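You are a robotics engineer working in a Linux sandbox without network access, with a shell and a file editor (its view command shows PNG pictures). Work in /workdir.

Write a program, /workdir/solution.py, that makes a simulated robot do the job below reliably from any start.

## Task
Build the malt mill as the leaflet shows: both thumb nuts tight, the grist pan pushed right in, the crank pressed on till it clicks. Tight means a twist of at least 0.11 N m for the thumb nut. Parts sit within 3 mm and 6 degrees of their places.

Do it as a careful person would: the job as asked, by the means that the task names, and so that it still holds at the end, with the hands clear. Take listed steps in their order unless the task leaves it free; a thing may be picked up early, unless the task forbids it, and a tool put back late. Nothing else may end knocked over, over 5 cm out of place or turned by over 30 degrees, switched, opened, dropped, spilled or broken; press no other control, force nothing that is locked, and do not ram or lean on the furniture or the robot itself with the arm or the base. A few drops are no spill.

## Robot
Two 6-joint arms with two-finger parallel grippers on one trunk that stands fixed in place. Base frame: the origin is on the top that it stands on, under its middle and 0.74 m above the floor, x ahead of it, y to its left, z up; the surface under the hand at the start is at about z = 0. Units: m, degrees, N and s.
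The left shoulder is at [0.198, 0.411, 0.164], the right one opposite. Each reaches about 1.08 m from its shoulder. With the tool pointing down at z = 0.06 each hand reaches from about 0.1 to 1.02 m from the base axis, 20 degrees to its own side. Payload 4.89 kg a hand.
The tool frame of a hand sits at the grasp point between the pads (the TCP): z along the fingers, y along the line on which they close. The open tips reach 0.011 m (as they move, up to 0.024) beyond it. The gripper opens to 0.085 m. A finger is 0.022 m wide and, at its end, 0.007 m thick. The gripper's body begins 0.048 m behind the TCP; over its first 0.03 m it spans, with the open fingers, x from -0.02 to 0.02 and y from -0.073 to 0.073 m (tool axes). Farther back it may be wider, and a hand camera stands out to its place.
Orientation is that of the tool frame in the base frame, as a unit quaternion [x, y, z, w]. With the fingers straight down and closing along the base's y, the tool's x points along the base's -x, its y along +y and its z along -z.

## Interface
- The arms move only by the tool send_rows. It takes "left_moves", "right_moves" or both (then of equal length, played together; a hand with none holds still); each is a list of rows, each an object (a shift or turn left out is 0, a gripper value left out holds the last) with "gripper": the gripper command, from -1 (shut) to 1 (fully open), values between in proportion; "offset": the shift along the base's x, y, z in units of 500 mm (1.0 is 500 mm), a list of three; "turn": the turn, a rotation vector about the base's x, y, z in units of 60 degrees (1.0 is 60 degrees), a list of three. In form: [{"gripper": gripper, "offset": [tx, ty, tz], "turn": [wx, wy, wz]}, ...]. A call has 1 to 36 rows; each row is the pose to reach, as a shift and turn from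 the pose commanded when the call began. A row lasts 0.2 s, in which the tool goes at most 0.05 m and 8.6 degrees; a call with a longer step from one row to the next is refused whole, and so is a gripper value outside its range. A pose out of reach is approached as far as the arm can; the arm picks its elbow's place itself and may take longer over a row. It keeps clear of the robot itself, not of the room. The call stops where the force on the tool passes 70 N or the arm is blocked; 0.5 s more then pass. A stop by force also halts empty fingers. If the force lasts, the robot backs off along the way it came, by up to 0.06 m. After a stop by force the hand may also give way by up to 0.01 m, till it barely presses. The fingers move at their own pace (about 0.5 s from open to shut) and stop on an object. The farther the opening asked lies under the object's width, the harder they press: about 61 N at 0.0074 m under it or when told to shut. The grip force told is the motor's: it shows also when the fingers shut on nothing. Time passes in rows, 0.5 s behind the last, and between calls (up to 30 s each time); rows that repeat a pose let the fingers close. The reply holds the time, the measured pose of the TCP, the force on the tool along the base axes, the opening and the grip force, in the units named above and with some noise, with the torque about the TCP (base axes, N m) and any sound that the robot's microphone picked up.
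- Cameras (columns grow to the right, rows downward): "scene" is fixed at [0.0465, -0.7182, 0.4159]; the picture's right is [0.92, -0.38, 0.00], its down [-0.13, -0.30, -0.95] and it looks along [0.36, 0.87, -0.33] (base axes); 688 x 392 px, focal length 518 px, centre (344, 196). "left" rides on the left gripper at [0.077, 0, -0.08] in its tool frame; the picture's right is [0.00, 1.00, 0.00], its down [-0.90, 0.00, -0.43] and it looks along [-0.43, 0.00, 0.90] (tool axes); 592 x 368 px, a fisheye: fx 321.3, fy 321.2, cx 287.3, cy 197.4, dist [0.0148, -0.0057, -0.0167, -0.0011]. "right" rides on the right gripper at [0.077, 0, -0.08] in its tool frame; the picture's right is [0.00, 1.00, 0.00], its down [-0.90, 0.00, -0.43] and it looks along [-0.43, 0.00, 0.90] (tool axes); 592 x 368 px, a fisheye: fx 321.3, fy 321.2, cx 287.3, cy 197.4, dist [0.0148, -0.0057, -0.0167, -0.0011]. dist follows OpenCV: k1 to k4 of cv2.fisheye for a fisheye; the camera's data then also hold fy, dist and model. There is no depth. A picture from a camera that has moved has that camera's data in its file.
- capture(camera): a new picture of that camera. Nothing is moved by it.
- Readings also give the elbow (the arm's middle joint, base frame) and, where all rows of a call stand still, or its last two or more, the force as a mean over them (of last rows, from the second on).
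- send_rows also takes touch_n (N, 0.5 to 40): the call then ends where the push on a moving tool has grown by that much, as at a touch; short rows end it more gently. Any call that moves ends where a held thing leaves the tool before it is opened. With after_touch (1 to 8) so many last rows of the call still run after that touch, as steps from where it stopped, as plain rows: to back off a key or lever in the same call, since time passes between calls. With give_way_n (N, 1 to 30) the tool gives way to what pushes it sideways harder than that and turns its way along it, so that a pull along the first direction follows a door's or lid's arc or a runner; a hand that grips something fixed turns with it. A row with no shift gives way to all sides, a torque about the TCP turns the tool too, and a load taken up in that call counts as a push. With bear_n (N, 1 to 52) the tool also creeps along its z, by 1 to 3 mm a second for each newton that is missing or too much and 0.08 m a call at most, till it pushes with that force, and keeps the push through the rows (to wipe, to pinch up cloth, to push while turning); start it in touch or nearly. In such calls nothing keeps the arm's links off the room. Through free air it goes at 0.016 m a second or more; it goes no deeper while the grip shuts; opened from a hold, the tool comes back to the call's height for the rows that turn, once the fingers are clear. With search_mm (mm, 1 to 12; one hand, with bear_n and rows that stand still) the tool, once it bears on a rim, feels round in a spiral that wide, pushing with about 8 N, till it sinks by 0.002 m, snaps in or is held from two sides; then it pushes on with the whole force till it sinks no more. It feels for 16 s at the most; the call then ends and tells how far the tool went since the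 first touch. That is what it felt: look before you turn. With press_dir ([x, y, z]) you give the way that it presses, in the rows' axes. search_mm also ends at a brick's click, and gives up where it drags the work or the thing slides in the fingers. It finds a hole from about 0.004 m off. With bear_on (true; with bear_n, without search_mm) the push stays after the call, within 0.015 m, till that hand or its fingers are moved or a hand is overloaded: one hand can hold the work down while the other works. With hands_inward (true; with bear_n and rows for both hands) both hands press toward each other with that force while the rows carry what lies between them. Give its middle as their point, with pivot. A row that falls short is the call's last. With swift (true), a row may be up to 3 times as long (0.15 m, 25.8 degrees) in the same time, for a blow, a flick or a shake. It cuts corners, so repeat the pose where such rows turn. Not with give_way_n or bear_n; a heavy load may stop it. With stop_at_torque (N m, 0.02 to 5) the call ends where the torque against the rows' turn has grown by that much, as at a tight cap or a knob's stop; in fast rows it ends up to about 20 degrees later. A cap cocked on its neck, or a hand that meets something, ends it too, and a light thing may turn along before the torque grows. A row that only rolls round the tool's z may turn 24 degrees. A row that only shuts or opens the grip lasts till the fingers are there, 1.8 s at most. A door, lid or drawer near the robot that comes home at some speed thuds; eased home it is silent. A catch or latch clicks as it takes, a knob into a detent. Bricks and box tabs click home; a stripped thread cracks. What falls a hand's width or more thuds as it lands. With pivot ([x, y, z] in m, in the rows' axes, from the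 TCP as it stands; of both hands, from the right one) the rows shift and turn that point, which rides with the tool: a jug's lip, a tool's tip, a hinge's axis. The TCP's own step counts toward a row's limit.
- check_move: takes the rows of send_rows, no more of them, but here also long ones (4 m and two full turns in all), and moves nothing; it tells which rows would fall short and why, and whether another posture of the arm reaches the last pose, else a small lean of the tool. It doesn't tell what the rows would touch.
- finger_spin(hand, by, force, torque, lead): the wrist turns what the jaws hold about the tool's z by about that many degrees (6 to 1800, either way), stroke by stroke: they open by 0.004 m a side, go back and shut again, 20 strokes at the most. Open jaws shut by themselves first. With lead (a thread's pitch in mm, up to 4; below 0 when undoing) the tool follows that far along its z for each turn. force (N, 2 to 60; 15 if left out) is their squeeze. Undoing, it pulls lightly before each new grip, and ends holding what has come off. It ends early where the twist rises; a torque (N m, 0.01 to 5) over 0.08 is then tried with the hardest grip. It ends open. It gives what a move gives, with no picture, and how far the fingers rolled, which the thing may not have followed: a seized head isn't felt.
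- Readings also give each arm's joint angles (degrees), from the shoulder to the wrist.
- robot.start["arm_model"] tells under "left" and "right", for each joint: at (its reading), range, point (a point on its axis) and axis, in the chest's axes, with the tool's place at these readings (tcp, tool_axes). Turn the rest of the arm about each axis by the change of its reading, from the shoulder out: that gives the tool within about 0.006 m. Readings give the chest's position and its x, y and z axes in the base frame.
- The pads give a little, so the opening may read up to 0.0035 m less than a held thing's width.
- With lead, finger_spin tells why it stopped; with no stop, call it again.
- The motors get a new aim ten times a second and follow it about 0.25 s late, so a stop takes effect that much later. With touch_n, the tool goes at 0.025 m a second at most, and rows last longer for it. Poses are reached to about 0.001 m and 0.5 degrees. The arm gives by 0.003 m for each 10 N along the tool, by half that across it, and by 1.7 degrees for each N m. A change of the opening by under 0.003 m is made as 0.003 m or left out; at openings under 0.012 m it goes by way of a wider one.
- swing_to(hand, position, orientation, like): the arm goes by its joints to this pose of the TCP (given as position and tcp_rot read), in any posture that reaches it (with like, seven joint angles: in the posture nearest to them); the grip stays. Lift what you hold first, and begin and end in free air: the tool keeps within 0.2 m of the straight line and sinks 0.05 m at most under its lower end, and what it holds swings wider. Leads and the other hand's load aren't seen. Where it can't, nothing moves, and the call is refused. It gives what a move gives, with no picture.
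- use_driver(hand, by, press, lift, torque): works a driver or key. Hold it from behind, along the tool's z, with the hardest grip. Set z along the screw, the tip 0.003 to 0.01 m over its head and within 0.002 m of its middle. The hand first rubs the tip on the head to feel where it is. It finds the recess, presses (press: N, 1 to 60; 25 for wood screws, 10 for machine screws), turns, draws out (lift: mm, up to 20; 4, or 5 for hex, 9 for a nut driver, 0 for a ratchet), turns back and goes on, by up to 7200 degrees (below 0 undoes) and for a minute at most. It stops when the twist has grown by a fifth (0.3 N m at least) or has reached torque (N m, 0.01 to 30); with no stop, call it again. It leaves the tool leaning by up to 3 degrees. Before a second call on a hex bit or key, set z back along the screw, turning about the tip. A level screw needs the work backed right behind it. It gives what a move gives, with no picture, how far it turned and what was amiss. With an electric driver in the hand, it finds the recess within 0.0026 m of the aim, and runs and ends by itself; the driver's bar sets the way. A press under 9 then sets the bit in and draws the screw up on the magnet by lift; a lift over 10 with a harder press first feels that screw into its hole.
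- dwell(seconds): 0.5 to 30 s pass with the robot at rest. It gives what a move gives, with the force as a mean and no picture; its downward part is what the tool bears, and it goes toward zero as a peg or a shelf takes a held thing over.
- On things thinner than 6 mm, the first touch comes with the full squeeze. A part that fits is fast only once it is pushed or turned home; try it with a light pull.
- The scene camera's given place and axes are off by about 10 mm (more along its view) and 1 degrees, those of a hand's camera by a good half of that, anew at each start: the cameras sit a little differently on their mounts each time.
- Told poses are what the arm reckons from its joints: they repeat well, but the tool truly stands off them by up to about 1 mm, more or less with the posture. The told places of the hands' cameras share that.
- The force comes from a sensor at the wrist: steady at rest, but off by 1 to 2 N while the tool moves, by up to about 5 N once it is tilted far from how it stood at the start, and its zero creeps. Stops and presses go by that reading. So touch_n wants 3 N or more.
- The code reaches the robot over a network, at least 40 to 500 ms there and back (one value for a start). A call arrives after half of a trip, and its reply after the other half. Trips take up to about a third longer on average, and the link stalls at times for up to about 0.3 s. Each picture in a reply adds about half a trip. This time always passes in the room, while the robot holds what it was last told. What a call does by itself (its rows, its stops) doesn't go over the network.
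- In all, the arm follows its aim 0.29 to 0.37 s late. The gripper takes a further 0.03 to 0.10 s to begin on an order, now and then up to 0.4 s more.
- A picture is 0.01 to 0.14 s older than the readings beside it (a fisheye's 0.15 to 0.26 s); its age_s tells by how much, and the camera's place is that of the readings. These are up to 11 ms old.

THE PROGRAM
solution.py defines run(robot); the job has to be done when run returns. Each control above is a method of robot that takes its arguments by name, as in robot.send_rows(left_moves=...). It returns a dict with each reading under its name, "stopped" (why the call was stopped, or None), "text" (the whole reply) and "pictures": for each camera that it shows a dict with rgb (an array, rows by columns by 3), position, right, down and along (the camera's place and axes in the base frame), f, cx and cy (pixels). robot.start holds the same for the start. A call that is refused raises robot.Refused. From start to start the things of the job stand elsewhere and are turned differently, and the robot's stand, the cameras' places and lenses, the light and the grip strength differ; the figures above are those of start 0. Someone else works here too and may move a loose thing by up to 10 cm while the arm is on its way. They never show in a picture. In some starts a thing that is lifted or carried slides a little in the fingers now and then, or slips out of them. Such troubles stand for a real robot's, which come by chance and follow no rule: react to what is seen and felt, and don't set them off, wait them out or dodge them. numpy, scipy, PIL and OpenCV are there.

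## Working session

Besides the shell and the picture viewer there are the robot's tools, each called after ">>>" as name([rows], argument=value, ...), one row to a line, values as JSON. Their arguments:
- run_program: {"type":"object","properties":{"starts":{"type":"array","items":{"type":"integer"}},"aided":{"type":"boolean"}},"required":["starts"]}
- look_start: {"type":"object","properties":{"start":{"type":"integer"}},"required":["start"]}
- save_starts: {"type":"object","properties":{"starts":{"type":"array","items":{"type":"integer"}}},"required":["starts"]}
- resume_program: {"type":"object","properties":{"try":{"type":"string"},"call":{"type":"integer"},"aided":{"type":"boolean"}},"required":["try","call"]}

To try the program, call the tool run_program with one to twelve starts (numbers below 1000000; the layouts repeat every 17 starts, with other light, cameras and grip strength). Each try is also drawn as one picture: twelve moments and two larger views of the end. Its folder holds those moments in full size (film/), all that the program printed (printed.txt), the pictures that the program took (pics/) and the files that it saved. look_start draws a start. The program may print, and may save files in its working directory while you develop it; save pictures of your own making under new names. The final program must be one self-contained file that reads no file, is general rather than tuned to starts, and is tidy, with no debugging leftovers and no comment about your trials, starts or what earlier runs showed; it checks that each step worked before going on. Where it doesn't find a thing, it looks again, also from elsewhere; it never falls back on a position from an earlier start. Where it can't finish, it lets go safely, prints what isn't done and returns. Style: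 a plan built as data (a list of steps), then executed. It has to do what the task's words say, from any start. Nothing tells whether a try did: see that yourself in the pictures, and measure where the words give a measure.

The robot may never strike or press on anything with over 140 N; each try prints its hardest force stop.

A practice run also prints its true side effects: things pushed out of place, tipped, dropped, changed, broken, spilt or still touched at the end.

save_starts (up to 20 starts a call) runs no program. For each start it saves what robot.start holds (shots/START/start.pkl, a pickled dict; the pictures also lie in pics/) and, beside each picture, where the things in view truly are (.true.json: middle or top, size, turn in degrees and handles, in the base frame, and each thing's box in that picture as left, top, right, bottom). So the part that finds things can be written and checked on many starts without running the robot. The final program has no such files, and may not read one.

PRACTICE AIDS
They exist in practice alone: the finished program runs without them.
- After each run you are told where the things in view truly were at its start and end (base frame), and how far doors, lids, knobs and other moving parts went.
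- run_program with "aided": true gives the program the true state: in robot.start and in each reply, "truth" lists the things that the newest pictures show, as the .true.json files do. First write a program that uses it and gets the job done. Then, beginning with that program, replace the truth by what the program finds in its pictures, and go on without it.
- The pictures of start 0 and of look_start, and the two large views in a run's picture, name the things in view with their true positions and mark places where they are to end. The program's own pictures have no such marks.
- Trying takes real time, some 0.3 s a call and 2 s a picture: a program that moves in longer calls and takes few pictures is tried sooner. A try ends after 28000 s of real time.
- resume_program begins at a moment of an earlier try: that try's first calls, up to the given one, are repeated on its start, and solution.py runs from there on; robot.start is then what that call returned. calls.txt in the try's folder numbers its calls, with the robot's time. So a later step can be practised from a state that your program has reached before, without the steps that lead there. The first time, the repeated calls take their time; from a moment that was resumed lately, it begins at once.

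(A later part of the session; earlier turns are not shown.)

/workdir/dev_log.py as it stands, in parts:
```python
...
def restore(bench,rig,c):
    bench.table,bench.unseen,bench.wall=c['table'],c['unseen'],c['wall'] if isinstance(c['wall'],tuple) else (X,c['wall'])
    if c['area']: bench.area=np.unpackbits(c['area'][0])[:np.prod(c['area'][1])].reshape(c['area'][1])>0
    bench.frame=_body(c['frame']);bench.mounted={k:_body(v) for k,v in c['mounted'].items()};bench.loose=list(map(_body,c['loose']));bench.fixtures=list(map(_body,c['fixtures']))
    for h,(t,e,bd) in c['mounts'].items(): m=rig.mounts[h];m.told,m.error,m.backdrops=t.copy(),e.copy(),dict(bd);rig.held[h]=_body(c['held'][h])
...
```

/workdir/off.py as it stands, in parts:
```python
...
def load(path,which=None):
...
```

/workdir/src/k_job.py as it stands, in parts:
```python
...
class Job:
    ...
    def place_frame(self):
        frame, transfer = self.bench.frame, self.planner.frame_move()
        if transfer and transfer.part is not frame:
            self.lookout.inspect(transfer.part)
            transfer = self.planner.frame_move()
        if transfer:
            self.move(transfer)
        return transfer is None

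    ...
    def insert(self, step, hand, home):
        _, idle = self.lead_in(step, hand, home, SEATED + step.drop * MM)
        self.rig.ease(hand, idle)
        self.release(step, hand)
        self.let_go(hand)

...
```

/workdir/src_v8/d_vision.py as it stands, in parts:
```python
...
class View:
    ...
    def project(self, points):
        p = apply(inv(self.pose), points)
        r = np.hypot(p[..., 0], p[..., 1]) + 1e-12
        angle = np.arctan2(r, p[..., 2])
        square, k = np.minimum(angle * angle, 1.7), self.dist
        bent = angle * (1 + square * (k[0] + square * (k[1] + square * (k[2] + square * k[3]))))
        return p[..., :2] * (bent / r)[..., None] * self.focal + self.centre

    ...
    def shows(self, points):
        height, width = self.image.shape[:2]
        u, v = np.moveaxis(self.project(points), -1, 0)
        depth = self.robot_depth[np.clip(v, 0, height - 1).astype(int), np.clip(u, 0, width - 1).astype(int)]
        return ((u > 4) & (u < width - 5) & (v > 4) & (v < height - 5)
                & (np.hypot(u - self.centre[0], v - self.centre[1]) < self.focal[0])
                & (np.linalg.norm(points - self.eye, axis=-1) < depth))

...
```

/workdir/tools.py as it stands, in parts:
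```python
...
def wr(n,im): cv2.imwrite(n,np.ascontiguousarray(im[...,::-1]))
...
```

>>> run_program(starts=[17,18,21,24,27,33], aided=true)

```text
start 17: the program ran to its end; ended at 2111 s after 658 calls; force stops 0; side effects: mm drive was dropped, not set down; mm pan was dropped, not set down; mm idler was dropped, not set down; mm crank was dropped, not set down; picture: runs/036_start17/film.png
truly, at the start (base frame, m): mill frame middle [0.294, 0.238, 0.064], turned -12.0 degrees; bronze bearing middle [0.131, 0.58, 0.016], turned -20.0 degrees; bronze bearing middle [0.224, 0.389, 0.016], turned -75.0 degrees; bronze bearing middle [0.17, 0.231, 0.016], turned -157.0 degrees; bronze bearing middle [0.272, 0.551, 0.016], turned -73.0 degrees; drive roller middle [0.416, -0.058, 0.02], turned 5.0 degrees; idle roller middle [0.483, -0.039, 0.02], turned -175.0 degrees; keeper bar middle [0.201, 0.601, 0.01], turned 77.0 degrees; keeper bar middle [0.365, 0.549, 0.01], turned -6.0 degrees; malt hopper middle [0.548, 0.293, 0.051], turned -86.0 degrees; grist pan middle [0.487, 0.56, 0.02], turned -107.0 degrees; thumb nut middle [0.326, 0.03, 0.008], turned 127.0 degrees; thumb nut middle [0.209, 0.02, 0.008], turned 148.0 degrees; mill crank middle [0.309, -0.173, 0.011], turned 21.0 degrees; roller cradle middle [0.449, -0.042, 0.005], turned -85.0 degrees; leaflet middle [0.652, -0.106, 0.125], turned -93.0 degrees
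truly, at the end (base frame, m): mill frame middle [0.293, 0.216, 0.064], turned -12.0 degrees; bronze bearing middle [0.131, 0.58, 0.016], turned -20.0 degrees; bronze bearing middle [0.224, 0.389, 0.016], turned -75.0 degrees; bronze bearing middle [0.17, 0.231, 0.016], turned -157.0 degrees; bronze bearing middle [0.254, 0.262, 0.106], turned -159.0 degrees; drive roller middle [0.193, -0.035, 0.014], turned -137.0 degrees; idle roller middle [0.364, 0.321, 0.014], turned -123.0 degrees; keeper bar middle [0.201, 0.601, 0.01], turned 77.0 degrees; keeper bar middle [0.546, 0.312, 0.008], turned 90.0 degrees; malt hopper middle [0.546, 0.624, 0.051], turned -60.0 degrees; grist pan middle [0.424, 0.447, 0.02], turned -130.0 degrees; thumb nut middle [0.215, -0.08, 0.01], turned 176.0 degrees; thumb nut middle [0.065, 0.192, 0.008], turned 173.0 degrees; mill crank middle [0.425, 0.181, 0.011], turned 99.0 degrees; roller cradle middle [0.449, -0.042, 0.005], turned -85.0 degrees
hopper OK 1 145s; pan OK 1 87s; crank OK 1 124s; thumb nut OK 1 92s; idle roller OK 1 56s; drive roller OK 1 60s; keeper bar OK 1 104s; bearing FAIL 3 650s; real 1711

start 18: the program ran to its end; ended at 1922 s after 689 calls; force stops 0; side effects: none; picture: runs/036_start18/film.png
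truly, at the start (base frame, m): mill frame middle [0.351, -0.082, 0.062], turned -124.0 degrees; bronze bearing middle [0.251, 0.062, 0.014], turned 6.0 degrees; bronze bearing middle [0.205, -0.12, 0.014], turned 7.0 degrees; bronze bearing middle [0.287, 0.182, 0.014], turned 146.0 degrees; bronze bearing middle [0.134, -0.093, 0.014], turned -135.0 degrees; drive roller middle [0.303, -0.311, 0.018], turned 0.0 degrees; idle roller middle [0.372, -0.299, 0.018], turned 180.0 degrees; keeper bar middle [0.494, 0.249, 0.007], turned -153.0 degrees; keeper bar middle [0.047, 0.263, 0.007], turned 20.0 degrees; malt hopper middle [0.476, 0.096, 0.049], turned -85.0 degrees; grist pan middle [0.25, 0.313, 0.018], turned -40.0 degrees; thumb nut middle [0.126, -0.236, 0.005], turned -159.0 degrees; thumb nut middle [0.039, -0.174, 0.005], turned -99.0 degrees; mill crank middle [0.287, -0.454, 0.008], turned -10.0 degrees; leaflet middle [0.587, -0.427, 0.14], turned -90.0 degrees; roller cradle middle [0.338, -0.299, 0.003], turned -90.0 degrees
truly, at the end (base frame, m): mill frame middle [0.351, -0.082, 0.062], turned -124.0 degrees; bronze bearing middle [0.379, 0.12, 0.014], turned 30.0 degrees; bronze bearing middle [0.205, -0.12, 0.014], turned 7.0 degrees; bronze bearing middle [0.287, 0.182, 0.014], turned 146.0 degrees; bronze bearing middle [0.134, -0.093, 0.014], turned -135.0 degrees; drive roller middle [0.303, -0.312, 0.018], turned 1.0 degrees; idle roller middle [0.436, -0.208, 0.012], turned 176.0 degrees; keeper bar middle [0.595, 0.481, 0.005], turned -90.0 degrees; keeper bar middle [0.047, 0.263, 0.007], turned 20.0 degrees; malt hopper middle [0.516, 0.055, 0.049], turned -83.0 degrees; grist pan middle [0.43, 0.292, 0.042], turned 97.0 degrees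; thumb nut middle [0.161, 0.193, 0.005], turned -143.0 degrees; thumb nut middle [0.039, -0.174, 0.005], turned -99.0 degrees; mill crank middle [0.33, -0.528, 0.008], turned -30.0 degrees; leaflet middle [0.587, -0.427, 0.14], turned -90.0 degrees; roller cradle middle [0.337, -0.298, 0.003], turned -89.0 degrees
hopper OK 2 84s; pan OK 2 235s; crank OK 1 164s; thumb nut OK 1 88s; idle roller OK 1 47s; drive roller OK 4 412s; keeper bar OK 1 106s; bearing OK 1 121s; real 1518

start 21: the program ran to its end; ended at 3264 s after 1013 calls; force stops 0; side effects: none; picture: runs/036_start21/film.png
truly, at the start (base frame, m): mill frame middle [0.356, 0.003, 0.055], turned -88.0 degrees; bronze bearing middle [0.075, 0.288, 0.007], turned 21.0 degrees; bronze bearing middle [0.251, 0.116, 0.007], turned 123.0 degrees; bronze bearing middle [0.246, 0.218, 0.007], turned 114.0 degrees; bronze bearing middle [0.233, -0.079, 0.007], turned -13.0 degrees; drive roller middle [0.414, -0.246, 0.011], turned -1.0 degrees; idle roller middle [0.484, -0.234, 0.011], turned 179.0 degrees; keeper bar middle [0.188, 0.035, 0.001], turned -171.0 degrees; keeper bar middle [0.333, 0.266, 0.001], turned -91.0 degrees; malt hopper middle [0.531, 0.145, 0.042], turned -125.0 degrees; grist pan middle [0.368, 0.436, 0.011], turned -94.0 degrees; thumb nut middle [0.151, -0.103, -0.001], turned 25.0 degrees; thumb nut middle [0.321, -0.15, -0.001], turned -18.0 degrees; mill crank middle [0.276, -0.33, 0.001], turned -16.0 degrees; leaflet middle [0.656, -0.267, 0.132], turned -91.0 degrees; roller cradle middle [0.449, -0.234, -0.004], turned -91.0 degrees
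truly, at the end (base frame, m): mill frame middle [0.364, 0.039, 0.055], turned -120.0 degrees; bronze bearing middle [0.497, 0.386, 0.007], turned -43.0 degrees; bronze bearing middle [0.246, 0.218, 0.007], turned 114.0 degrees; bronze bearing middle [0.089, -0.192, 0.007], turned 30.0 degrees; drive roller middle [0.415, -0.242, 0.011], turned -2.0 degrees; idle roller middle [0.482, -0.235, 0.011], turned -1.0 degrees; keeper bar middle [0.263, 0.099, 0.001], turned -147.0 degrees; keeper bar middle [0.349, 0.252, 0.001], turned -73.0 degrees; malt hopper middle [0.476, -0.127, 0.049], turned -72.0 degrees; grist pan middle [0.329, 0.322, 0.011], turned -50.0 degrees; thumb nut middle [0.151, -0.103, -0.001], turned 25.0 degrees; thumb nut middle [0.306, -0.145, -0.001], turned 97.0 degrees; mill crank middle [0.24, -0.272, 0.001], turned -84.0 degrees
hopper FAIL 3 516s; pan OK 4 277s; crank OK 2 270s; thumb nut OK 1 227s; idle roller FAIL 5 127s; drive roller FAIL 5 313s; keeper bar OK 1 55s; bearing OK 8 773s; real 2848

start 24: the program ran to its end; ended at 3836 s after 1197 calls; force stops 0; side effects: none; picture: runs/036_start24/film.png
truly, at the start (base frame, m): mill frame middle [0.093, -0.141, 0.055], turned 91.0 degrees; bronze bearing middle [0.237, -0.196, 0.009], turned 132.0 degrees; bronze bearing middle [0.38, -0.068, 0.009], turned -132.0 degrees; bronze bearing middle [0.173, 0.019, 0.009], turned 57.0 degrees; bronze bearing middle [0.227, -0.135, 0.009], turned 43.0 degrees; drive roller middle [0.318, -0.324, 0.012], turned 23.0 degrees; idle roller middle [0.374, -0.286, 0.012], turned -157.0 degrees; keeper bar middle [0.271, 0.247, 0.003], turned 130.0 degrees; keeper bar middle [0.33, -0.128, 0.003], turned -158.0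 degrees; malt hopper middle [0.37, 0.045, 0.042], turned -74.0 degrees; grist pan middle [0.498, 0.224, 0.013], turned -43.0 degrees; thumb nut middle [0.153, -0.291, 0.001], turned -18.0 degrees; mill crank middle [0.254, -0.529, 0.003], turned 21.0 degrees; leaflet middle [0.558, -0.365, 0.132], turned -84.0 degrees; roller cradle middle [0.343, -0.299, -0.002], turned -67.0 degrees
truly, at the end (base frame, m): mill frame middle [0.168, -0.116, 0.055], turned 91.0 degrees; bronze bearing middle [0.33, 0.169, 0.009], turned -120.0 degrees; bronze bearing middle [0.38, -0.068, 0.009], turned -132.0 degrees; bronze bearing middle [0.426, 0.073, 0.009], turned -60.0 degrees; bronze bearing middle [0.522, 0.0, 0.009], turned 119.0 degrees; keeper bar middle [0.271, 0.247, 0.003], turned 130.0 degrees; keeper bar middle [0.229, 0.119, 0.003], turned 147.0 degrees; malt hopper middle [0.497, 0.24, 0.042], turned -60.0 degrees; grist pan middle [0.263, 0.063, 0.022], turned 64.0 degrees; thumb nut middle [0.153, -0.291, 0.001], turned -18.0 degrees; thumb nut middle [0.042, -0.288, 0.001], turned 32.0 degrees; mill crank middle [0.254, -0.529, 0.003], turned 21.0 degrees
hopper OK 1 43s; pan FAIL 10 1100s; crank FAIL 11 1336s; real 3039

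start 27: the program ran to its end; ended at 4097 s after 1243 calls; force stops 0; side effects: none; picture: runs/036_start27/film.png
truly, at the start (base frame, m): mill frame middle [0.205, 0.108, 0.06], turned -25.0 degrees; bronze bearing middle [0.041, 0.107, 0.012], turned 92.0 degrees; bronze bearing middle [0.216, -0.05, 0.012], turned 99.0 degrees; bronze bearing middle [0.192, 0.289, 0.012], turned -146.0 degrees; drive roller middle [0.341, -0.097, 0.015], turned -17.0 degrees; idle roller middle [0.41, -0.106, 0.015], turned 163.0 degrees; keeper bar middle [0.485, 0.317, 0.005], turned -176.0 degrees; malt hopper middle [0.395, 0.167, 0.047], turned -80.0 degrees; grist pan middle [0.356, 0.423, 0.016], turned -126.0 degrees; thumb nut middle [0.149, -0.079, 0.003], turned 13.0 degrees; thumb nut middle [0.254, -0.094, 0.003], turned 36.0 degrees; mill crank middle [0.25, -0.27, 0.006], turned 39.0 degrees; leaflet middle [0.594, -0.187, 0.136], turned -87.0 degrees; roller cradle middle [0.377, -0.095, 0.0], turned -107.0 degrees
truly, at the end (base frame, m): mill frame middle [0.204, 0.093, 0.06], turned -2.0 degrees; bronze bearing middle [0.041, 0.107, 0.012], turned 92.0 degrees; bronze bearing middle [0.382, 0.122, 0.012], turned 159.0 degrees; bronze bearing middle [0.077, 0.295, 0.012], turned -12.0 degrees; drive roller middle [0.337, -0.149, 0.009], turned -141.0 degrees; idle roller middle [0.286, 0.273, 0.01], turned 115.0 degrees; keeper bar middle [0.57, 0.288, 0.005], turned 150.0 degrees; keeper bar middle [0.757, 0.131, 0.005], turned 81.0 degrees; malt hopper middle [0.031, 0.239, 0.044], turned 170.0 degrees; grist pan middle [0.356, 0.423, 0.016], turned -126.0 degrees; thumb nut middle [0.175, 0.125, 0.023], turned 128.0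 degrees; thumb nut middle [0.474, -0.1, 0.003], turned 98.0 degrees; mill crank middle [0.181, -0.15, 0.006], turned 128.0 degrees; roller cradle middle [0.386, -0.09, 0.0], turned -113.0 degrees
hopper FAIL 3 541s; pan FAIL 6 547s; crank OK 1 115s; thumb nut FAIL 4 720s; idle roller OK 1 63s; drive roller OK 1 162s; keeper bar FAIL 3 689s; real 3109

start 33: the program ran to its end; ended at 1326 s after 491 calls; force stops 0; side effects: mm hopper was dropped, not set down; mm crank was dropped, not set down; mm idler was dropped, not set down; picture: runs/036_start33/film.png
truly, at the start (base frame, m): mill frame middle [0.339, -0.181, 0.065], turned -175.0 degrees; bronze bearing middle [0.244, 0.113, 0.016], turned 125.0 degrees; bronze bearing middle [0.185, -0.006, 0.016], turned 146.0 degrees; bronze bearing middle [0.163, -0.179, 0.016], turned 176.0 degrees; bronze bearing middle [0.134, 0.23, 0.016], turned 93.0 degrees; drive roller middle [0.419, -0.449, 0.02], turned 36.0 degrees; idle roller middle [0.467, -0.397, 0.02], turned -144.0 degrees; keeper bar middle [0.349, 0.046, 0.01], turned 176.0 degrees; keeper bar middle [0.297, 0.004, 0.01], turned -129.0 degrees; malt hopper middle [0.519, 0.053, 0.052], turned 74.0 degrees; grist pan middle [0.451, 0.252, 0.02], turned -98.0 degrees; thumb nut middle [0.162, -0.309, 0.008], turned 170.0 degrees; thumb nut middle [0.281, -0.384, 0.008], turned -131.0 degrees; mill crank middle [0.236, -0.474, 0.011], turned 3.0 degrees; leaflet middle [0.688, -0.442, 0.138], turned -87.0 degrees; roller cradle middle [0.439, -0.418, 0.005], turned -54.0 degrees
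truly, at the end (base frame, m): mill frame middle [0.339, -0.181, 0.065], turned -175.0 degrees; bronze bearing middle [0.244, 0.113, 0.016], turned 125.0 degrees; bronze bearing middle [0.281, 0.216, 0.016], turned 60.0 degrees; bronze bearing middle [0.163, -0.179, 0.016], turned 176.0 degrees; bronze bearing middle [0.134, 0.23, 0.016], turned 93.0 degrees; drive roller middle [0.437, -0.319, 0.014], turned -122.0 degrees; idle roller middle [0.544, -0.328, 0.014], turned 143.0 degrees; keeper bar middle [0.348, 0.043, 0.01], turned 176.0 degrees; keeper bar middle [0.522, 0.095, 0.008], turned -90.0 degrees; malt hopper middle [0.354, -0.648, 0.052], turned 0.0 degrees; grist pan middle [0.335, 0.108, 0.044], turned -59.0 degrees; thumb nut middle [0.162, -0.309, 0.008], turned 170.0 degrees; thumb nut middle [0.34, -0.302, 0.008], turned -86.0 degrees; mill crank middle [0.214, -0.267, 0.011], turned -75.0 degrees
hopper OK 1 96s; pan OK 1 286s; crank OK 1 66s; thumb nut OK 1 66s; idle roller OK 1 46s; drive roller OK 2 85s; keeper bar OK 2 214s; bearing OK 1 97s; real 1181
```

```bash
cd /workdir; for s in 24 27 21 18; do echo "-- $s"; grep -h "SETBACK\|DROPPED\|# transfer" runs/036_start$s/trace.txt | grep -v "on purpose" | sed 's/   # //; s/ tilt.*[0-9] *$//; s/transfer/T/; s/SETBACK/S/' | cut -c1-70 | tr '\n' '|' | cut -c1-1900; echo; done
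```

```text
-- 24
T bearing left None 0.706|T bearing left None 0.646|T frame left None 0.549|T hopper right hopper 0.549|DROPPED hopper 1/19 in frame [157.0, -206.0, 144.0] pic 57|T keeper bar right None 1.056|T pan right grist pan into the frame's mouth 1.764|DROPPED pan 19/28 in frame [116.0, -109.0, 156.0] pic 77|T hopper right None 0.549|S the pan isn't where it was seen|S the pan isn't where it was seen|S the keeper bar seems to have been moved|S the keeper bar isn't where it was seen|S the keeper bar seems to have been moved|S the keeper bar isn't where it was seen|S the keeper bar seems to have been moved|S the keeper bar isn't where it was seen|S the keeper bar seems to have been moved|S the keeper bar seems to have been moved|S the keeper bar isn't where it was seen|S the keeper bar seems to have been moved|S the keeper bar isn't where it was seen|S the keeper bar seems to have been moved|S the keeper bar isn't where it was seen|S the keeper bar seems to have been moved|S the keeper bar isn't where it was seen|T bearing left None 1.399|S the pan seems to have been moved|S the pan isn't where it was seen|S the pan seems to have been moved|T bearing right None 1.096|

-- 27
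T frame left None 0.549|T hopper right hopper 0.549|DROPPED hopper 16/18 in frame [0.0, -0.0, 195.0] pic 43|S no hopper is in sight|S no hopper is in sight|S the bearing seems to have been moved|S the bearing seems to have been moved|S the bearing isn't where it was seen|S the frame seems to have been moved|T bearing right None 0.604|T thumb nut right None 0.875|T drive roller left None 0.703|T thumb nut right None 0.87|T keeper bar right None 0.803|T keeper bar left None 5.366|S no grasp fits the pan|S no grasp fits the pan|T crank right crank 2.638|DROPPED crank 16/23 in frame [127.0, -52.0, 144.0] pic 207|T crank right None 4.206|T thumb nut right left thumb nut 0.743|DROPPED thumb nut 26/29 in frame [-58.0, -0.0, 173.0] pic 225|S no thumb nut is in sight|S the thumb nut isn't where it was seen|S no thumb nut is in sight|T idle roller right idle roller 1.158|DROPPED idle roller 20/28 in frame [53.0, 82.0, 153.0] pic 344|T drive roller left drive roller 2.832|DROPPED drive roller 16/33 in frame [26.0, -222.0, 158.0] pic 356|T keeper bar left left keeper bar 0.665|DROPPED keeper bar 39/58 in frame [191.0, 16.0, 237.0] pic 377|S no keeper bar is in sight|S time|

-- 21
T frame right None 0.549|T hopper left hopper 0.549|DROPPED hopper 19/20 in frame [-0.0, 0.0, 197.0] pic 43|S no hopper is in sight|S no hopper is in sight|S the frame seems to have been moved|T bearing right None 0.632|T pan left None 13.924|S the fingers didn't close on the pan as they should|T pan right None 74.124|S the bearing seems to have been moved|T pan left grist pan into the frame's mouth 0.788|DROPPED pan 11/22 in frame [-147.0, -156.0, 138.0] pic 155|T bearing left None 0.703|S a part slipped out of the fingers|T bearing left None 0.709|T crank left crank 2.626|DROPPED crank 8/18 in frame [259.0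, 39.0, 137.0] pic 187|T thumb nut right left thumb nut 0.742|DROPPED thumb nut 23/24 in frame [-58.0, -0.0, 174.0] pic 198|T thumb nut right None 55.169|T thumb nut left None 8.987|S no idle roller is in sight|T idle roller right idle roller 1.428|S the fingers didn't close on the idle roller as they should|T idle roller left idle roller 1.392|S the fingers didn't close on the idle roller as they should|T idle roller left idle roller 2.138|S the fingers didn't close on the idle roller as they should|T idle roller right idle roller 4.36|S the fingers didn't close on the idle roller as they should|S the idle roller seems to have been moved|T drive roller right drive roller 2.921|DROPPED drive roller 1/25 in frame [218.0, 192.0, 114.0] pic 248|S the idle roller isn't where it was seen|S no drive roller is in sight|S the drive roller isn't where it was seen|T keeper bar left left keeper bar 0.661|DROPPED keeper bar 10/18 in frame [-43.0, -83.0, 158.0] pic 288|S the drive roller seems to have been moved|S the drive roller isn't where it was seen|S the drive roller seems to have been moved|S the drive roller isn't where it was seen|S the drive roller isn't where it was seen|S the idle roller isn't where it was seen|T bearing left rear left bearing 0.744|DROPPED bearing 

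-- 18
T hopper left hopper 0.549|S the hopper seems to have been moved|T hopper right hopper 0.55|DROPPED hopper 7/19 in frame [-161.0, -6.0, 194.0] pic 43|T pan left None 13.914|T pan left grist pan into the frame's mouth 6.947|DROPPED pan 7/27 in frame [-297.0, -217.0, 147.0] pic 60|T keeper bar left None 1.125|S a part slipped out of the fingers|T crank right crank 2.625|DROPPED crank 5/19 in frame [298.0, 114.0, 130.0] pic 83|T crank right None 10.387|T thumb nut left left thumb nut 0.74|DROPPED thumb nut 24/25 in frame [-58.0, 1.0, 173.0] pic 101|T thumb nut right None 8.941|T idle roller left idle roller 1.154|DROPPED idle roller 10/17 in frame [20.0, 75.0, 153.0] pic 119|T drive roller left drive roller 2.911|DROPPED drive roller 1/23 in frame [217.0, 87.0, 115.0] pic 130|S the drive roller isn't where it was seen|S the drive roller isn't where it was seen|S the drive roller isn't where it was seen|T keeper bar left left keeper bar 0.65|S a part slipped out of the fingers|T keeper bar left None 18.302|T bearing left rear left bearing 0.742|DROPPED bearing 14/17 in frame [-59.0, 16.0, 141.0] pic 232|T bearing right None 7.781 tilt 60.0 60.0 DRAG|T bearing left None 6.791|
```

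```bash
cd /workdir && sed -n '/^class View/,$p' src/d_vision.py | sed '/^def calibrate/,$d'
```

```text
class View:
    """A picture of a hand camera. Its mount holds the camera's calibration, shared by all its views."""

    def __init__(self, picture, mount):
        self.image = cv2.GaussianBlur(np.asarray(picture["rgb"], np.float32), (0, 0), 0.6)
        self.told = shift(picture["position"])
        axes = np.c_[picture["right"], picture["down"], picture["along"]]
        self.told[:3, :3] = Rotation.from_matrix(axes).as_matrix()
        self.focal = np.array([picture["f"], picture.get("fy", picture["f"])])
        self.centre = np.array([picture["cx"], picture["cy"]])
        self.dist = picture.get("dist", np.zeros(4))
        self.mount = mount
        self.blockers = []
        self.robot_depth = np.full(self.image.shape[:2], np.inf, np.float32)

    @property
    def pose(self):
        return self.told @ self.mount.error

    def project(self, points):
        p = apply(inv(self.pose), points)
        r = np.hypot(p[..., 0], p[..., 1]) + 1e-12
        angle = np.arctan2(r, p[..., 2])
        square, k = np.minimum(angle * angle, 1.7), self.dist
        bent = angle * (1 + square * (k[0] + square * (k[1] + square * (k[2] + square * k[3]))))
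        return p[..., :2] * (bent / r)[..., None] * self.focal + self.centre

    @property
    def eye(self):
        return self.pose[:3, 3]

    @property
    def tool(self):
        return self.told @ inv(self.mount.told)

    def cover(self, spheres):
        """Notes where parts of the robot, given as spheres, stand in the picture."""
        sight = spheres[:, :3] - self.eye
        distance = np.linalg.norm(sight, axis=1)
        angle = np.arange(12)[:, None] * np.pi / 6
        for k in np.argsort(-distance):
            if sight[k] @ self.pose[:3, 2] > 0.2 * distance[k] and distance[k] > 1.3 * spheres[k, 3]:
                a = unit(np.cross(sight[k], self.pose[:3, 0]))
                b = unit(np.cross(sight[k], a))
                rim = self.project(spheres[k, :3] + 1.1 * spheres[k, 3] * (np.cos(angle) * a + np.sin(angle) * b))
                cv2.fillConvexPoly(self.robot_depth, rim.round().astype(np.int32), float(distance[k]))

    def shows(self, points):
        height, width = self.image.shape[:2]
        u, v = np.moveaxis(self.project(points), -1, 0)
        depth = self.robot_depth[np.clip(v, 0, height - 1).astype(int), np.clip(u, 0, width - 1).astype(int)]
        return ((u > 4) & (u < width - 5) & (v > 4) & (v < height - 5)
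                & (np.hypot(u - self.centre[0], v - self.centre[1]) < self.focal[0])
                & (np.linalg.norm(points - self.eye, axis=-1) < depth))

    @cached_property
    def ridges(self):
        """Maps (blur x direction x rows x columns, 0 to 255) of how clearly an edge of that direction passes."""
        gx, gy = (cv2.Scharr(self.image, -1, *order, scale=1 / 32) for order in ((1, 0), (0, 1)))
        xx, xy, yy = (cv2.GaussianBlur((a * b).sum(2), (0, 0), 0.6) for a, b in ((gx, gx), (gx, gy), (gy, gy)))
        level = np.linalg.norm(self.image, axis=2) + 60
        maps = np.zeros((len(BLURS), DIRECTIONS, *level.shape), np.uint8)
        for k in range(DIRECTIONS):
            c, s = np.cos(k * np.pi / DIRECTIONS), np.sin(k * np.pi / DIRECTIONS)
            across = np.maximum(c * c * xx + 2 * c * s * xy + s * s * yy, 0)
            contrast = (np.maximum(np.sqrt(across) - np.sqrt(np.maximum(xx + yy - across, 0)), 0) / level) ** 2
            ridge = (contrast / (cv2.dilate(contrast.astype(np.float32), np.ones((3, 3))) + 0.03 ** 2)).astype(np.float32)
            for b, blur in enumerate(BLURS):
                wide = cv2.GaussianBlur(ridge, (0, 0), blur) * (0.8 + 0.3 * blur)
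                maps[b, k] = np.minimum(255, 255 * wide)
        return maps

    def tones(self):
        """Brightness and two colour differences of each pixel, in units of their spread on a plain surface."""
        red, green, blue = np.moveaxis(np.log(self.image + 12), -1, 0)
        return np.dstack([(red + green + blue) / 3, red - green, green - blue]) / TONE_SPREAD

    def backdrops(self):
        """For the table and for the arms' foot plates: the pixels that should show it, and those that may."""
        height, width = self.image.shape[:2]
        pixels = (np.dstack(np.meshgrid(np.arange(width), np.arange(height))) - self.centre) / self.focal
        angle = np.linalg.norm(pixels, axis=2) + 1e-9
        sight = np.dstack([pixels * (np.sin(angle) / angle)[..., None], np.cos(angle)]) @ self.pose[:3, :3].T
        ground = self.eye[:2] + sight[..., :2] * (self.eye[2] / np.maximum(-sight[..., 2:], 1e-3))
        beside, free = off_plate(ground), np.isinf(self.robot_depth) & (angle < 1)
        return {"table": (free & (beside > 0.01) & (abs(ground - [0.3, 0]) < [0.3, 0.6]).all(2), free),
                "plate": (free & (beside < -0.01), beside < 0.012)}

    @cached_property
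    def oddness(self):
        """How unlike its backdrop each pixel looks, from 0 to 1."""
        tones = self.tones()
        u, v = np.meshgrid(np.linspace(-1, 1, tones.shape[1]), np.linspace(-1, 1, tones.shape[0]))
        terms = np.dstack([np.ones_like(u), u, v, u * u, u * v, v * v])
        distance = np.full(u.shape, 1e4)
        for name, (sure, possible) in self.backdrops().items():
            if name not in self.mount.backdrops:
                continue
            off = tones - self.mount.backdrops[name]
            sample, basis = off[::3, ::3][sure[::3, ::3]], terms[::3, ::3][sure[::3, ::3]]
            shading = np.zeros((6, 3))
            for spread in ((3, 1.5, 1.5), 1, 1, 1, 1):
                weight = 1 / (1 + (((sample - basis @ shading) / spread) ** 2).sum(1, keepdims=True) / 2) ** 3
                shading = np.linalg.solve(basis.T @ (basis * weight) + np.diag([2, 20, 20, 20, 20, 20]),
                                          basis.T @ (sample * weight))
            grain = sample - basis @ shading
            grain = grain[(grain ** 2).sum(1) < 6]
            spread = (grain.T @ grain + 10 * np.eye(3)) / (len(grain) + 10) + np.diag([0.4, 0.32, 0.29]) ** 2
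            off -= terms @ shading
            unlike = ((off @ np.linalg.inv(spread)) * off).sum(2)
            distance = np.where(possible, np.minimum(distance, unlike), distance)
        return (distance ** 2 / (distance ** 2 + 22 ** 2)).astype(np.float32)

    def unhidden(self, bodies):
        """1 for the pixels that show neither the robot nor one of the bodies, else 0."""
        hidden = np.isfinite(self.robot_depth).astype(np.uint8)
        for body in [blocker for blocker, _ in self.blockers] + list(bodies):
            for points in body.shape.outlines:
                points = body.world(points)
                ahead = unit(points - self.eye) @ self.pose[:3, 2] > 0.1
                if ahead.sum() > 2:
                    cv2.fillConvexPoly(hidden, cv2.convexHull(self.project(points[ahead]).round().astype(np.int32)), 1)
        return 1 - cv2.dilate(hidden, np.ones((5, 5))).astype(np.float32)

    def colours(self, pixels):
        pixels = pixels.astype(np.float32)
        return cv2.remap(self.image, pixels[..., 0], pixels[..., 1], cv2.INTER_CUBIC,
                         borderMode=cv2.BORDER_REPLICATE)


@dataclass
class Mount:
    """A hand camera's told place on the tool, how it truly sits against that, and the tones of its backdrops."""
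    told: np.ndarray
    error: np.ndarray = field(default_factory=lambda: np.eye(4))
    backdrops: dict = field(default_factory=dict)

    def learn_backdrops(self, views):
        for name in ("table", "plate"):
            sample = np.vstack([view.tones()[view.backdrops()[name][0]][::7] for view in views])
            if len(sample) > 50:
                sample = sample[::len(sample) // 1500 + 1]
                self.backdrops[name] = sample[(cdist(sample, sample) < 1.5).sum(1).argmax()]


class Outline:
    """The points on a body's edges that a view should show, and how they move in its picture."""

    def __init__(self, body, view, others=(), most=None):
        eye = view.eye
        index = body.shape.seen_from(body.local(eye), most)
        points = body.world(body.shape.points[index])
        keep = view.shows(points)
        for other, margin in itertools.chain(view.blockers, ((other, 0.2 * MM) for other in others)):
            keep[keep] = ~other.hides(points[keep], eye, margin)
        self.view, self.index, self.points = view, index[keep], points[keep]
        self.pixels = view.project(self.points)
        self.slope = (view.project(self.points[:, None] + 1e-5 * np.eye(3)) - self.pixels[:, None]) / 1e-5
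        along = np.einsum("ikj,ik->ij", self.slope, body.shape.along[self.index] @ body.pose[:3, :3].T)
        density = np.linalg.norm(self.slope, axis=(1, 2)) / np.sqrt(2)
        self.weight = body.shape.weight[self.index] * np.minimum(1, np.linalg.norm(along, axis=1) / density)
        self.along = unit(along)
        self.across = self.along[:, ::-1] * [1, -1]
        self.direction = (np.arctan2(*self.across.T[::-1]) * DIRECTIONS / np.pi).round().astype(int) % DIRECTIONS
        self.origin = body.pose[:3, 3]

    def flow(self, twists):
        """Pixel motions (points x twists x 2) for twists of the body, see play()."""
        motion = (twists[:, :3] + np.cross(twists[:, 3:6], self.points[:, None])
                  + twists[:, 6:] * (self.points - self.origin)[:, None])
        return motion @ self.slope

    def score(self, moves, blur):
        """How much edge lies under the points after each set of moves (sets x points x 2)."""
        maps = self.view.ridges[blur]
        u, v = np.moveaxis(self.pixels + 0.5 + moves, -1, 0).astype(np.int32)
        return maps[self.direction, v.clip(0, maps.shape[1] - 1), u.clip(0, maps.shape[2] - 1)] @ self.weight / 255

    def nearest(self, reach):
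        """For each point, how far across it the likeliest edge lies (pixels) and how clear that is."""
        if not len(self.index):
            return np.zeros(0), np.zeros(0)
        steps = np.arange(-np.ceil(reach) - 1.5, np.ceil(reach) + 1.51, 0.5)
        line = self.pixels[:, None] + self.across[:, None] * steps[:, None]
        a, b, c = (self.view.colours(line + side * self.along[:, None]) for side in (-1.0, 0.0, 1.0))
        mean = (a + b + c) / 3
        rise = np.linalg.norm(mean[:, 2:] - mean[:, :-2], axis=2)
        askew = np.linalg.norm(a - c, axis=2)[:, 2:-2] / 2
        contrast = np.maximum(0, rise[:, 1:-1] - askew) / (np.linalg.norm(mean[:, 2:-2], axis=2) + 60)
        offsets = steps[2:-2]
        peak = (rise[:, 1:-1] >= rise[:, :-2]) & (rise[:, 1:-1] > rise[:, 2:]) & (abs(offsets) <= reach + 0.3)
        clear = peak * contrast ** 2 / (contrast ** 2 + 0.04 ** 2)
        best = (clear * np.exp(-(offsets / reach) ** 2)).argmax(1)
        row = np.arange(len(best))
        a, b, c = (rise[row, best + k] for k in range(3))
        fine = np.clip(0.5 * (a - c) / np.minimum(a - 2 * b + c, -1e-6), -0.5, 0.5)
        return offsets[best] + fine * 0.5, clear[row, best]


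def trust(offset, clear, reach):
    return clear / (1 + (offset / (0.4 * reach)) ** 2) ** 2


def play(frame, shifts=(0, 0, 0), turns=(0, 0, 0), growth=0.0):
    """Twists (velocity at the base's origin, spin, growth) that span how far a body may lie off its pose:
    shifts (mm) along and turns (degrees) about the axes of a frame."""
    axes = frame[:3, :3].T
    spins = axes * np.radians(turns)[:, None]
    twists = np.r_[np.c_[axes * np.array(shifts)[:, None] * MM, np.zeros((3, 4))],
                   np.c_[np.cross(frame[:3, 3], spins), spins, np.zeros(3)], [[0, 0, 0, 0, 0, 0, growth]]]
    return twists[twists.any(1)]


def flat_play(body, shifts, degrees):
    return play(shift(body.middle), (shifts, shifts, 0), (0, 0, degrees))


def twisted(body, twist):
    middle = body.middle
    pose = shift(middle + twist[:3] + np.cross(twist[3:6], middle)) @ turn(twist[3:6], np.degrees(1)) @ shift(-middle)
    return replace(body, pose=pose @ body.pose, scale=body.scale * (1 + twist[6]))


def search(body, views, twists, others=(), count=1500):
    """The pose within the play at which most of the body's edges lie on edges in the views."""
    outlines = [outline for outline in (Outline(body, view, others, 500) for view in views) if len(outline.index) > 5]
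    if not outlines:
        return body
    flows = [outline.flow(twists) for outline in outlines]
    pixel = 1 / np.maximum(1, np.sqrt(np.concatenate([(flow ** 2).sum(2) for flow in flows]).mean(0)))
    random = np.random.default_rng(0)
    tries = random.uniform(-1, 1, (count, len(twists)))
    for blur, jitter, size in ((0, 1.2, 600), (0, 0.8, 600), (1, 0.5, 300), (1, 0.25, 150), (1, 0, 0)):
        scores = sum(outline.score(np.tensordot(tries, flow, (1, 1)), blur) for outline, flow in zip(outlines, flows))
        best = tries[np.argsort(-scores * (1 - 0.02 * (tries ** 2).mean(1)))[:max(1, size // 10)]]
        tries = np.r_[best, np.repeat(best, 9, 0) + random.normal(0, jitter, (9 * len(best), len(twists))) * pixel]
        tries = tries.clip(-1.1, 1.1)
    return twisted(body, best[0] @ twists)


def refine(body, views, twists, others=(), reaches=(2.5, 2, 1.5, 1.5)):
    """The pose nearby at which the body's edges lie best on those in the views."""
    gone = np.zeros(len(twists))
    for reach in reaches:
        normal, push = np.eye(len(twists)), -gone
        for view in views:
            outline = Outline(body, view, others)
            offset, clear = outline.nearest(reach)
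            weight = trust(offset, clear, reach) * outline.weight
            effect = np.einsum("ikj,ij->ik", outline.flow(twists), outline.across)
            normal, push = normal + effect.T @ (effect * weight[:, None]), push + effect.T @ (weight * offset)
        step = np.linalg.solve(normal, push)
        body, gone = twisted(body, step @ twists), gone + step
    return body


def tally(body, views, others=()):
    """How many of the body's edge points the views bear out, and how many they should show."""
    outlines = [Outline(body, view, others) for view in views]
    return (sum(trust(*outline.nearest(2), 2) @ outline.weight for outline in outlines),
            sum(outline.weight.sum() for outline in outlines))


def support(body, views, others=()):
    """The share (0 to 1) of the body's edges that the views bear out."""
    found, total = tally(body, views, others)
    return found / (total + 10)


def fill(body, views):
    """How much the least striking pieces of the body stand out from the backdrop, from 0 to 1.
    The nuts are as dark as the foot plates, so nothing can be told of them there."""
    if body.kind == "thumb nut" and off_plate(body.middle) < 0.02:
        return 0.5
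    pieces = []
    for core in body.shape.cores:
        points, values = body.world(core), []
        for view in views:
            u, v = view.project(points[view.shows(points)]).round().astype(int).T
            values += list(view.oddness[v, u])
        pieces.append(np.mean(values) if values else 1.0)
    return sorted(pieces)[len(pieces) // 5]


def fit(body, views, twists, others=()):
    return refine(search(body, views, twists, others), views, twists, others)


def fit_in_fingers(body, view):
    """The best fit of the ways in which a body's weight can slide and swing it between the pads."""
    pads, across = view.tool, view.tool[:3, 1]
    down = unit(across * across[2] - Z)
    pads[:3, :3] = np.c_[np.cross(across, down), across, down]
    twists = play(pads, (1.5, 0.3, 6), (0.3, 12, 0.3))
    return max(fit(body, [view], twists), refine(body, [view], twists), key=lambda option: support(option, [view]))
```

```bash
cd /workdir && cat > lost.py <<'E'
# lost.py RUN pic n name : picture strip around the true place of a lost part, and its truth
import sys;sys.path.insert(0,'/workdir')
from off import *
def lost(run,a,n,name,near=None):
    D,rig,V=load(run,range(a,a+n));V=[v for v in V if v];restore(rig.bench,rig,V[0].e['job'])
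    ts=[t for v in V for t in v.e['truth'] or [] if name in t['name'] and (near is None or np.linalg.norm(np.array(t['centre'][:2])-near)<.03)]
    del D
    return rig,V,ts[0]
def strip(V,c,r,k=4,size=250):
    c=np.array(c);vs=sorted([v for v in V if v.shows(c[None])[0]],key=lambda v:np.linalg.norm(v.eye-c))[:k];out=[]
    for v in vs:
        p=v.project(c);s=r/np.linalg.norm(v.eye-c)*321
        M=np.array([[size/2/s,0,size/2-p[0]*size/2/s],[0,size/2/s,size/2-p[1]*size/2/s]])
        out.append((255*(cv2.warpAffine(v.image,M,(size,size),flags=cv2.INTER_CUBIC).clip(0,255)/255)**.8).astype(np.uint8))
    return np.hstack(out+[np.zeros((size,size,3),np.uint8)]*(k-len(out)))
CASES=[('036_start27',43,20,'hopper',None,.11),('036_start21',43,20,'hopper',None,.11),('036_start24',77,20,'pan',None,.1),('036_start17',None,20,'bearing',(.254,.262),.06),('036_start27',225,20,'nut',(.175,.125),.07)]
if __name__=='__main__':
    rows=[]
    for run,a,n,name,near,r in CASES:
        if a is None: a=int([l for l in open(f'/workdir/runs/{run}/trace.txt') if 'DROPPED '+name in l][0].split()[-1])
        rig,V,t=lost(run,a,n,name,near);print(run,a,t);rows.append(strip(V,t['centre'],r,5,220));del V
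    wr('/workdir/v/a.png',np.vstack(rows))
E
python3 lost.py
```

```text
036_start27 43 {'name': 'malt hopper', 'centre': [0.248, 0.254, 0.055], 'size': [0.091, 0.131, 0.104], 'yaw': -8.0, 'tilt': 75, 'foot_top_z': [-0.033, 0.144]}
036_start21 43 {'name': 'malt hopper', 'centre': [0.347, 0.003, 0.126], 'size': [0.091, 0.131, 0.104], 'yaw': -145.0, 'tilt': 57, 'foot_top_z': [0.031, 0.22]}
036_start24 77 {'name': 'grist pan', 'centre': [0.259, 0.063, 0.022], 'size': [0.085, 0.125, 0.039], 'yaw': 65.0, 'tilt': 12, 'foot_top_z': [-0.012, 0.056]}
036_start17 149 {'name': 'bronze bearing', 'centre': [0.254, 0.262, 0.106], 'size': [0.016, 0.019, 0.033], 'yaw': -159.0, 'tilt': 0, 'foot_top_z': [0.089, 0.122]}
036_start27 225 {'name': 'thumb nut', 'centre': [0.175, 0.125, 0.023], 'size': [0.022, 0.022, 0.017], 'yaw': 128.0, 'tilt': 47, 'foot_top_z': [0.007, 0.039]}
```

View /workdir/v/a.png

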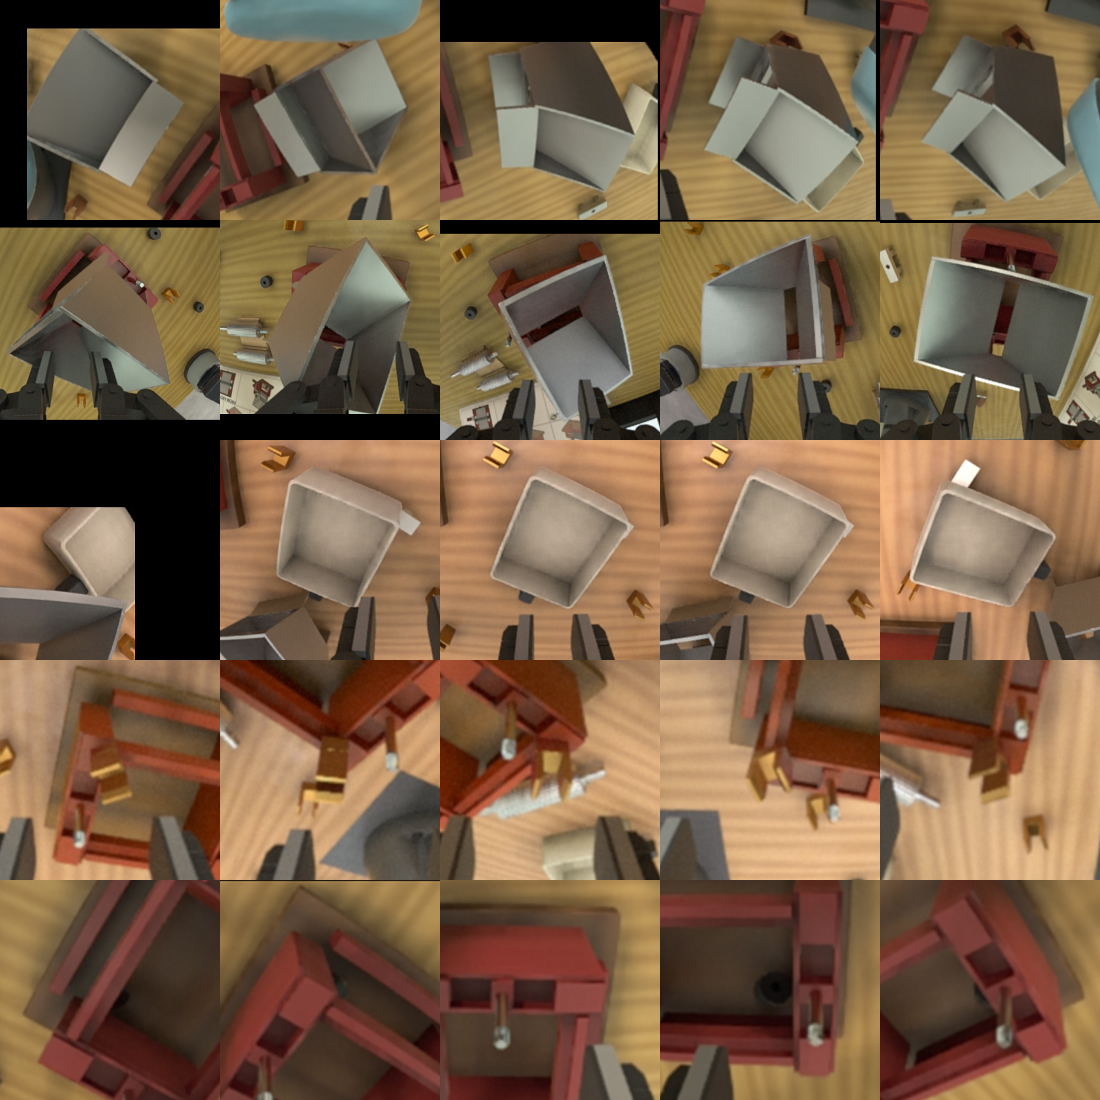

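```bash
cd /workdir && sed -n '73,200p' src/b_shape.py; sed -n 1,9p src/d_vision.py; sed -n 1,28p src/a1_head.py
```

```text
        real = drawn[edge] | np.where(smooth[edge], filled <= 12, (abs(filled - 12) > 1) & (filled < 23))
        edge = edge[real]
        self.points, self.along = points[real], along[real]
        self.ends, self.share = (a[edge], b[edge]), share[real]
        self.normals, self.smooth = (normal_a[edge], normal_b[edge]), smooth[edge]
        self.weight, self.step = np.minimum(1, (length / count / step)[edge]), step

    def distance(self, points):
        """A close lower bound of how far the points lie off the shape; below zero within it."""
        by_faces = np.maximum.reduceat(points @ self.planes[:, :3].T + self.planes[:, 3], self.starts, 1)
        beyond = np.maximum(self.bounds[:, 0] - points[:, None], points[:, None] - self.bounds[:, 1])
        by_bounds = np.linalg.norm(np.maximum(beyond, 0), axis=2)
        return np.where(by_bounds > 0, np.maximum(by_faces, by_bounds), by_faces).min(1)

    def hides(self, points, eye, margin):
        """Which of the points the shape, grown by the margin, hides from the eye."""
        near = points @ self.planes[:, :3].T + self.planes[:, 3] - margin
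        far = eye @ self.planes[:, :3].T + self.planes[:, 3] - margin
        cut = near / (near - far + 1e-15)
        enter = np.maximum.reduceat(np.where(near >= far, cut, 0), self.starts, 1)
        leave = np.minimum.reduceat(np.where(near < far, cut, 1), self.starts, 1)
        return (np.maximum(enter, 0) < np.minimum(leave, 1)).any(1)

    def seen_from(self, eye, most=None):
        a, b = (np.einsum("ij,ij->i", eye - self.points, normal) > 0 for normal in self.normals)
        index = np.flatnonzero(np.where(self.smooth, a != b, a | b))
        if most:
            index = index[::len(index) // most + 1]
        return index[~self.hides(self.points[index], eye, -0.03 * MM)]


@dataclass(eq=False)
class Body:
    """A shape at a pose and a scale, and a margin to be kept from it."""
    shape: Shape
    pose: np.ndarray
    scale: float = 1.0
    kind: str = ""
    margin: float = 0.0

    def at(self, pose):
        return replace(self, pose=pose)

    def local(self, points):
        return apply(inv(self.pose), points) / self.scale

    def world(self, points):
        return apply(self.pose, np.asarray(points, float) * self.scale)

    @property
    def middle(self):
        return self.world(self.shape.middle)

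    @property
    def radius(self):
        return self.shape.radius * self.scale

    def clearance(self, centres, radii):
        """How far each of the spheres stays off the body; 0.05 stands for anything more."""
        gaps, radii = np.full(radii.shape, 0.05), radii + self.margin
        near = np.linalg.norm(centres - self.middle, axis=-1) - radii < self.radius + 0.05
        if near.any():
            gaps[near] = np.minimum(0.05, self.shape.distance(self.local(centres[near])) * self.scale - radii[near])
        return gaps

    @property
    def edge_points(self):
        return self.world(self.shape.points[::max(1, len(self.shape.points) // 90)])

    def grazes(self, poses, others, margin):
        """Whether the body comes within the margin of one of the others at one of the poses."""
        moves = poses @ inv(self.pose)
        swept = np.vstack([apply(move, self.edge_points) for move in moves])
        for other in others:
            gap = other.clearance(swept, np.zeros(len(swept))).min()
            if margin < gap < 0.05:
                met = np.vstack([apply(inv(move), other.edge_points) for move in moves])
                gap = self.clearance(met, np.zeros(len(met))).min()
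            if gap <= margin:
                return True
        return False

    def hides(self, points, eye, margin):
        sight = unit(points - eye)
        off = np.linalg.norm(np.cross(self.middle - eye, sight), axis=1)
        hidden = off < self.radius + margin
        if hidden.any():
            hidden[hidden] = self.shape.hides(self.local(points[hidden]), self.local(eye), margin)
        return hidden


# ---------------------------------------------------------------- seeing

BLURS, DIRECTIONS = (2.0, 0.8), 8
TONE_SPREAD = np.array([0.15, 0.025, 0.035])
PLATE_MIDDLE, PLATE_HALF = np.array([0.06, 0.42]), np.array([0.101, 0.096])


"""Builds the malt mill as its leaflet shows.

The parts are found by fitting edge models to the pictures of the hand cameras, which calibrate
themselves on the mill frame. Every part is looked at before it is taken, measured in the fingers,
put in by feel and looked at again in its place. Lengths are in metres, those of the part models
in millimetres, angles in degrees; a pose is a 4 x 4 matrix in the base frame.
"""
import itertools
from contextlib import suppress
from dataclasses import dataclass, field, replace
from functools import cache, cached_property, partial

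import cv2
import numpy as np
from scipy.sparse.csgraph import dijkstra
from scipy.spatial import ConvexHull
from scipy.spatial.distance import cdist
from scipy.spatial.transform import Rotation

MM = 1e-3
HANDS = ("left", "right")
X, Y, Z = np.eye(3)


class Setback(Exception):
    """Something didn't go as planned; the step looks again and tries anew. A grave one uses up more tries."""
    gravity = 0
```

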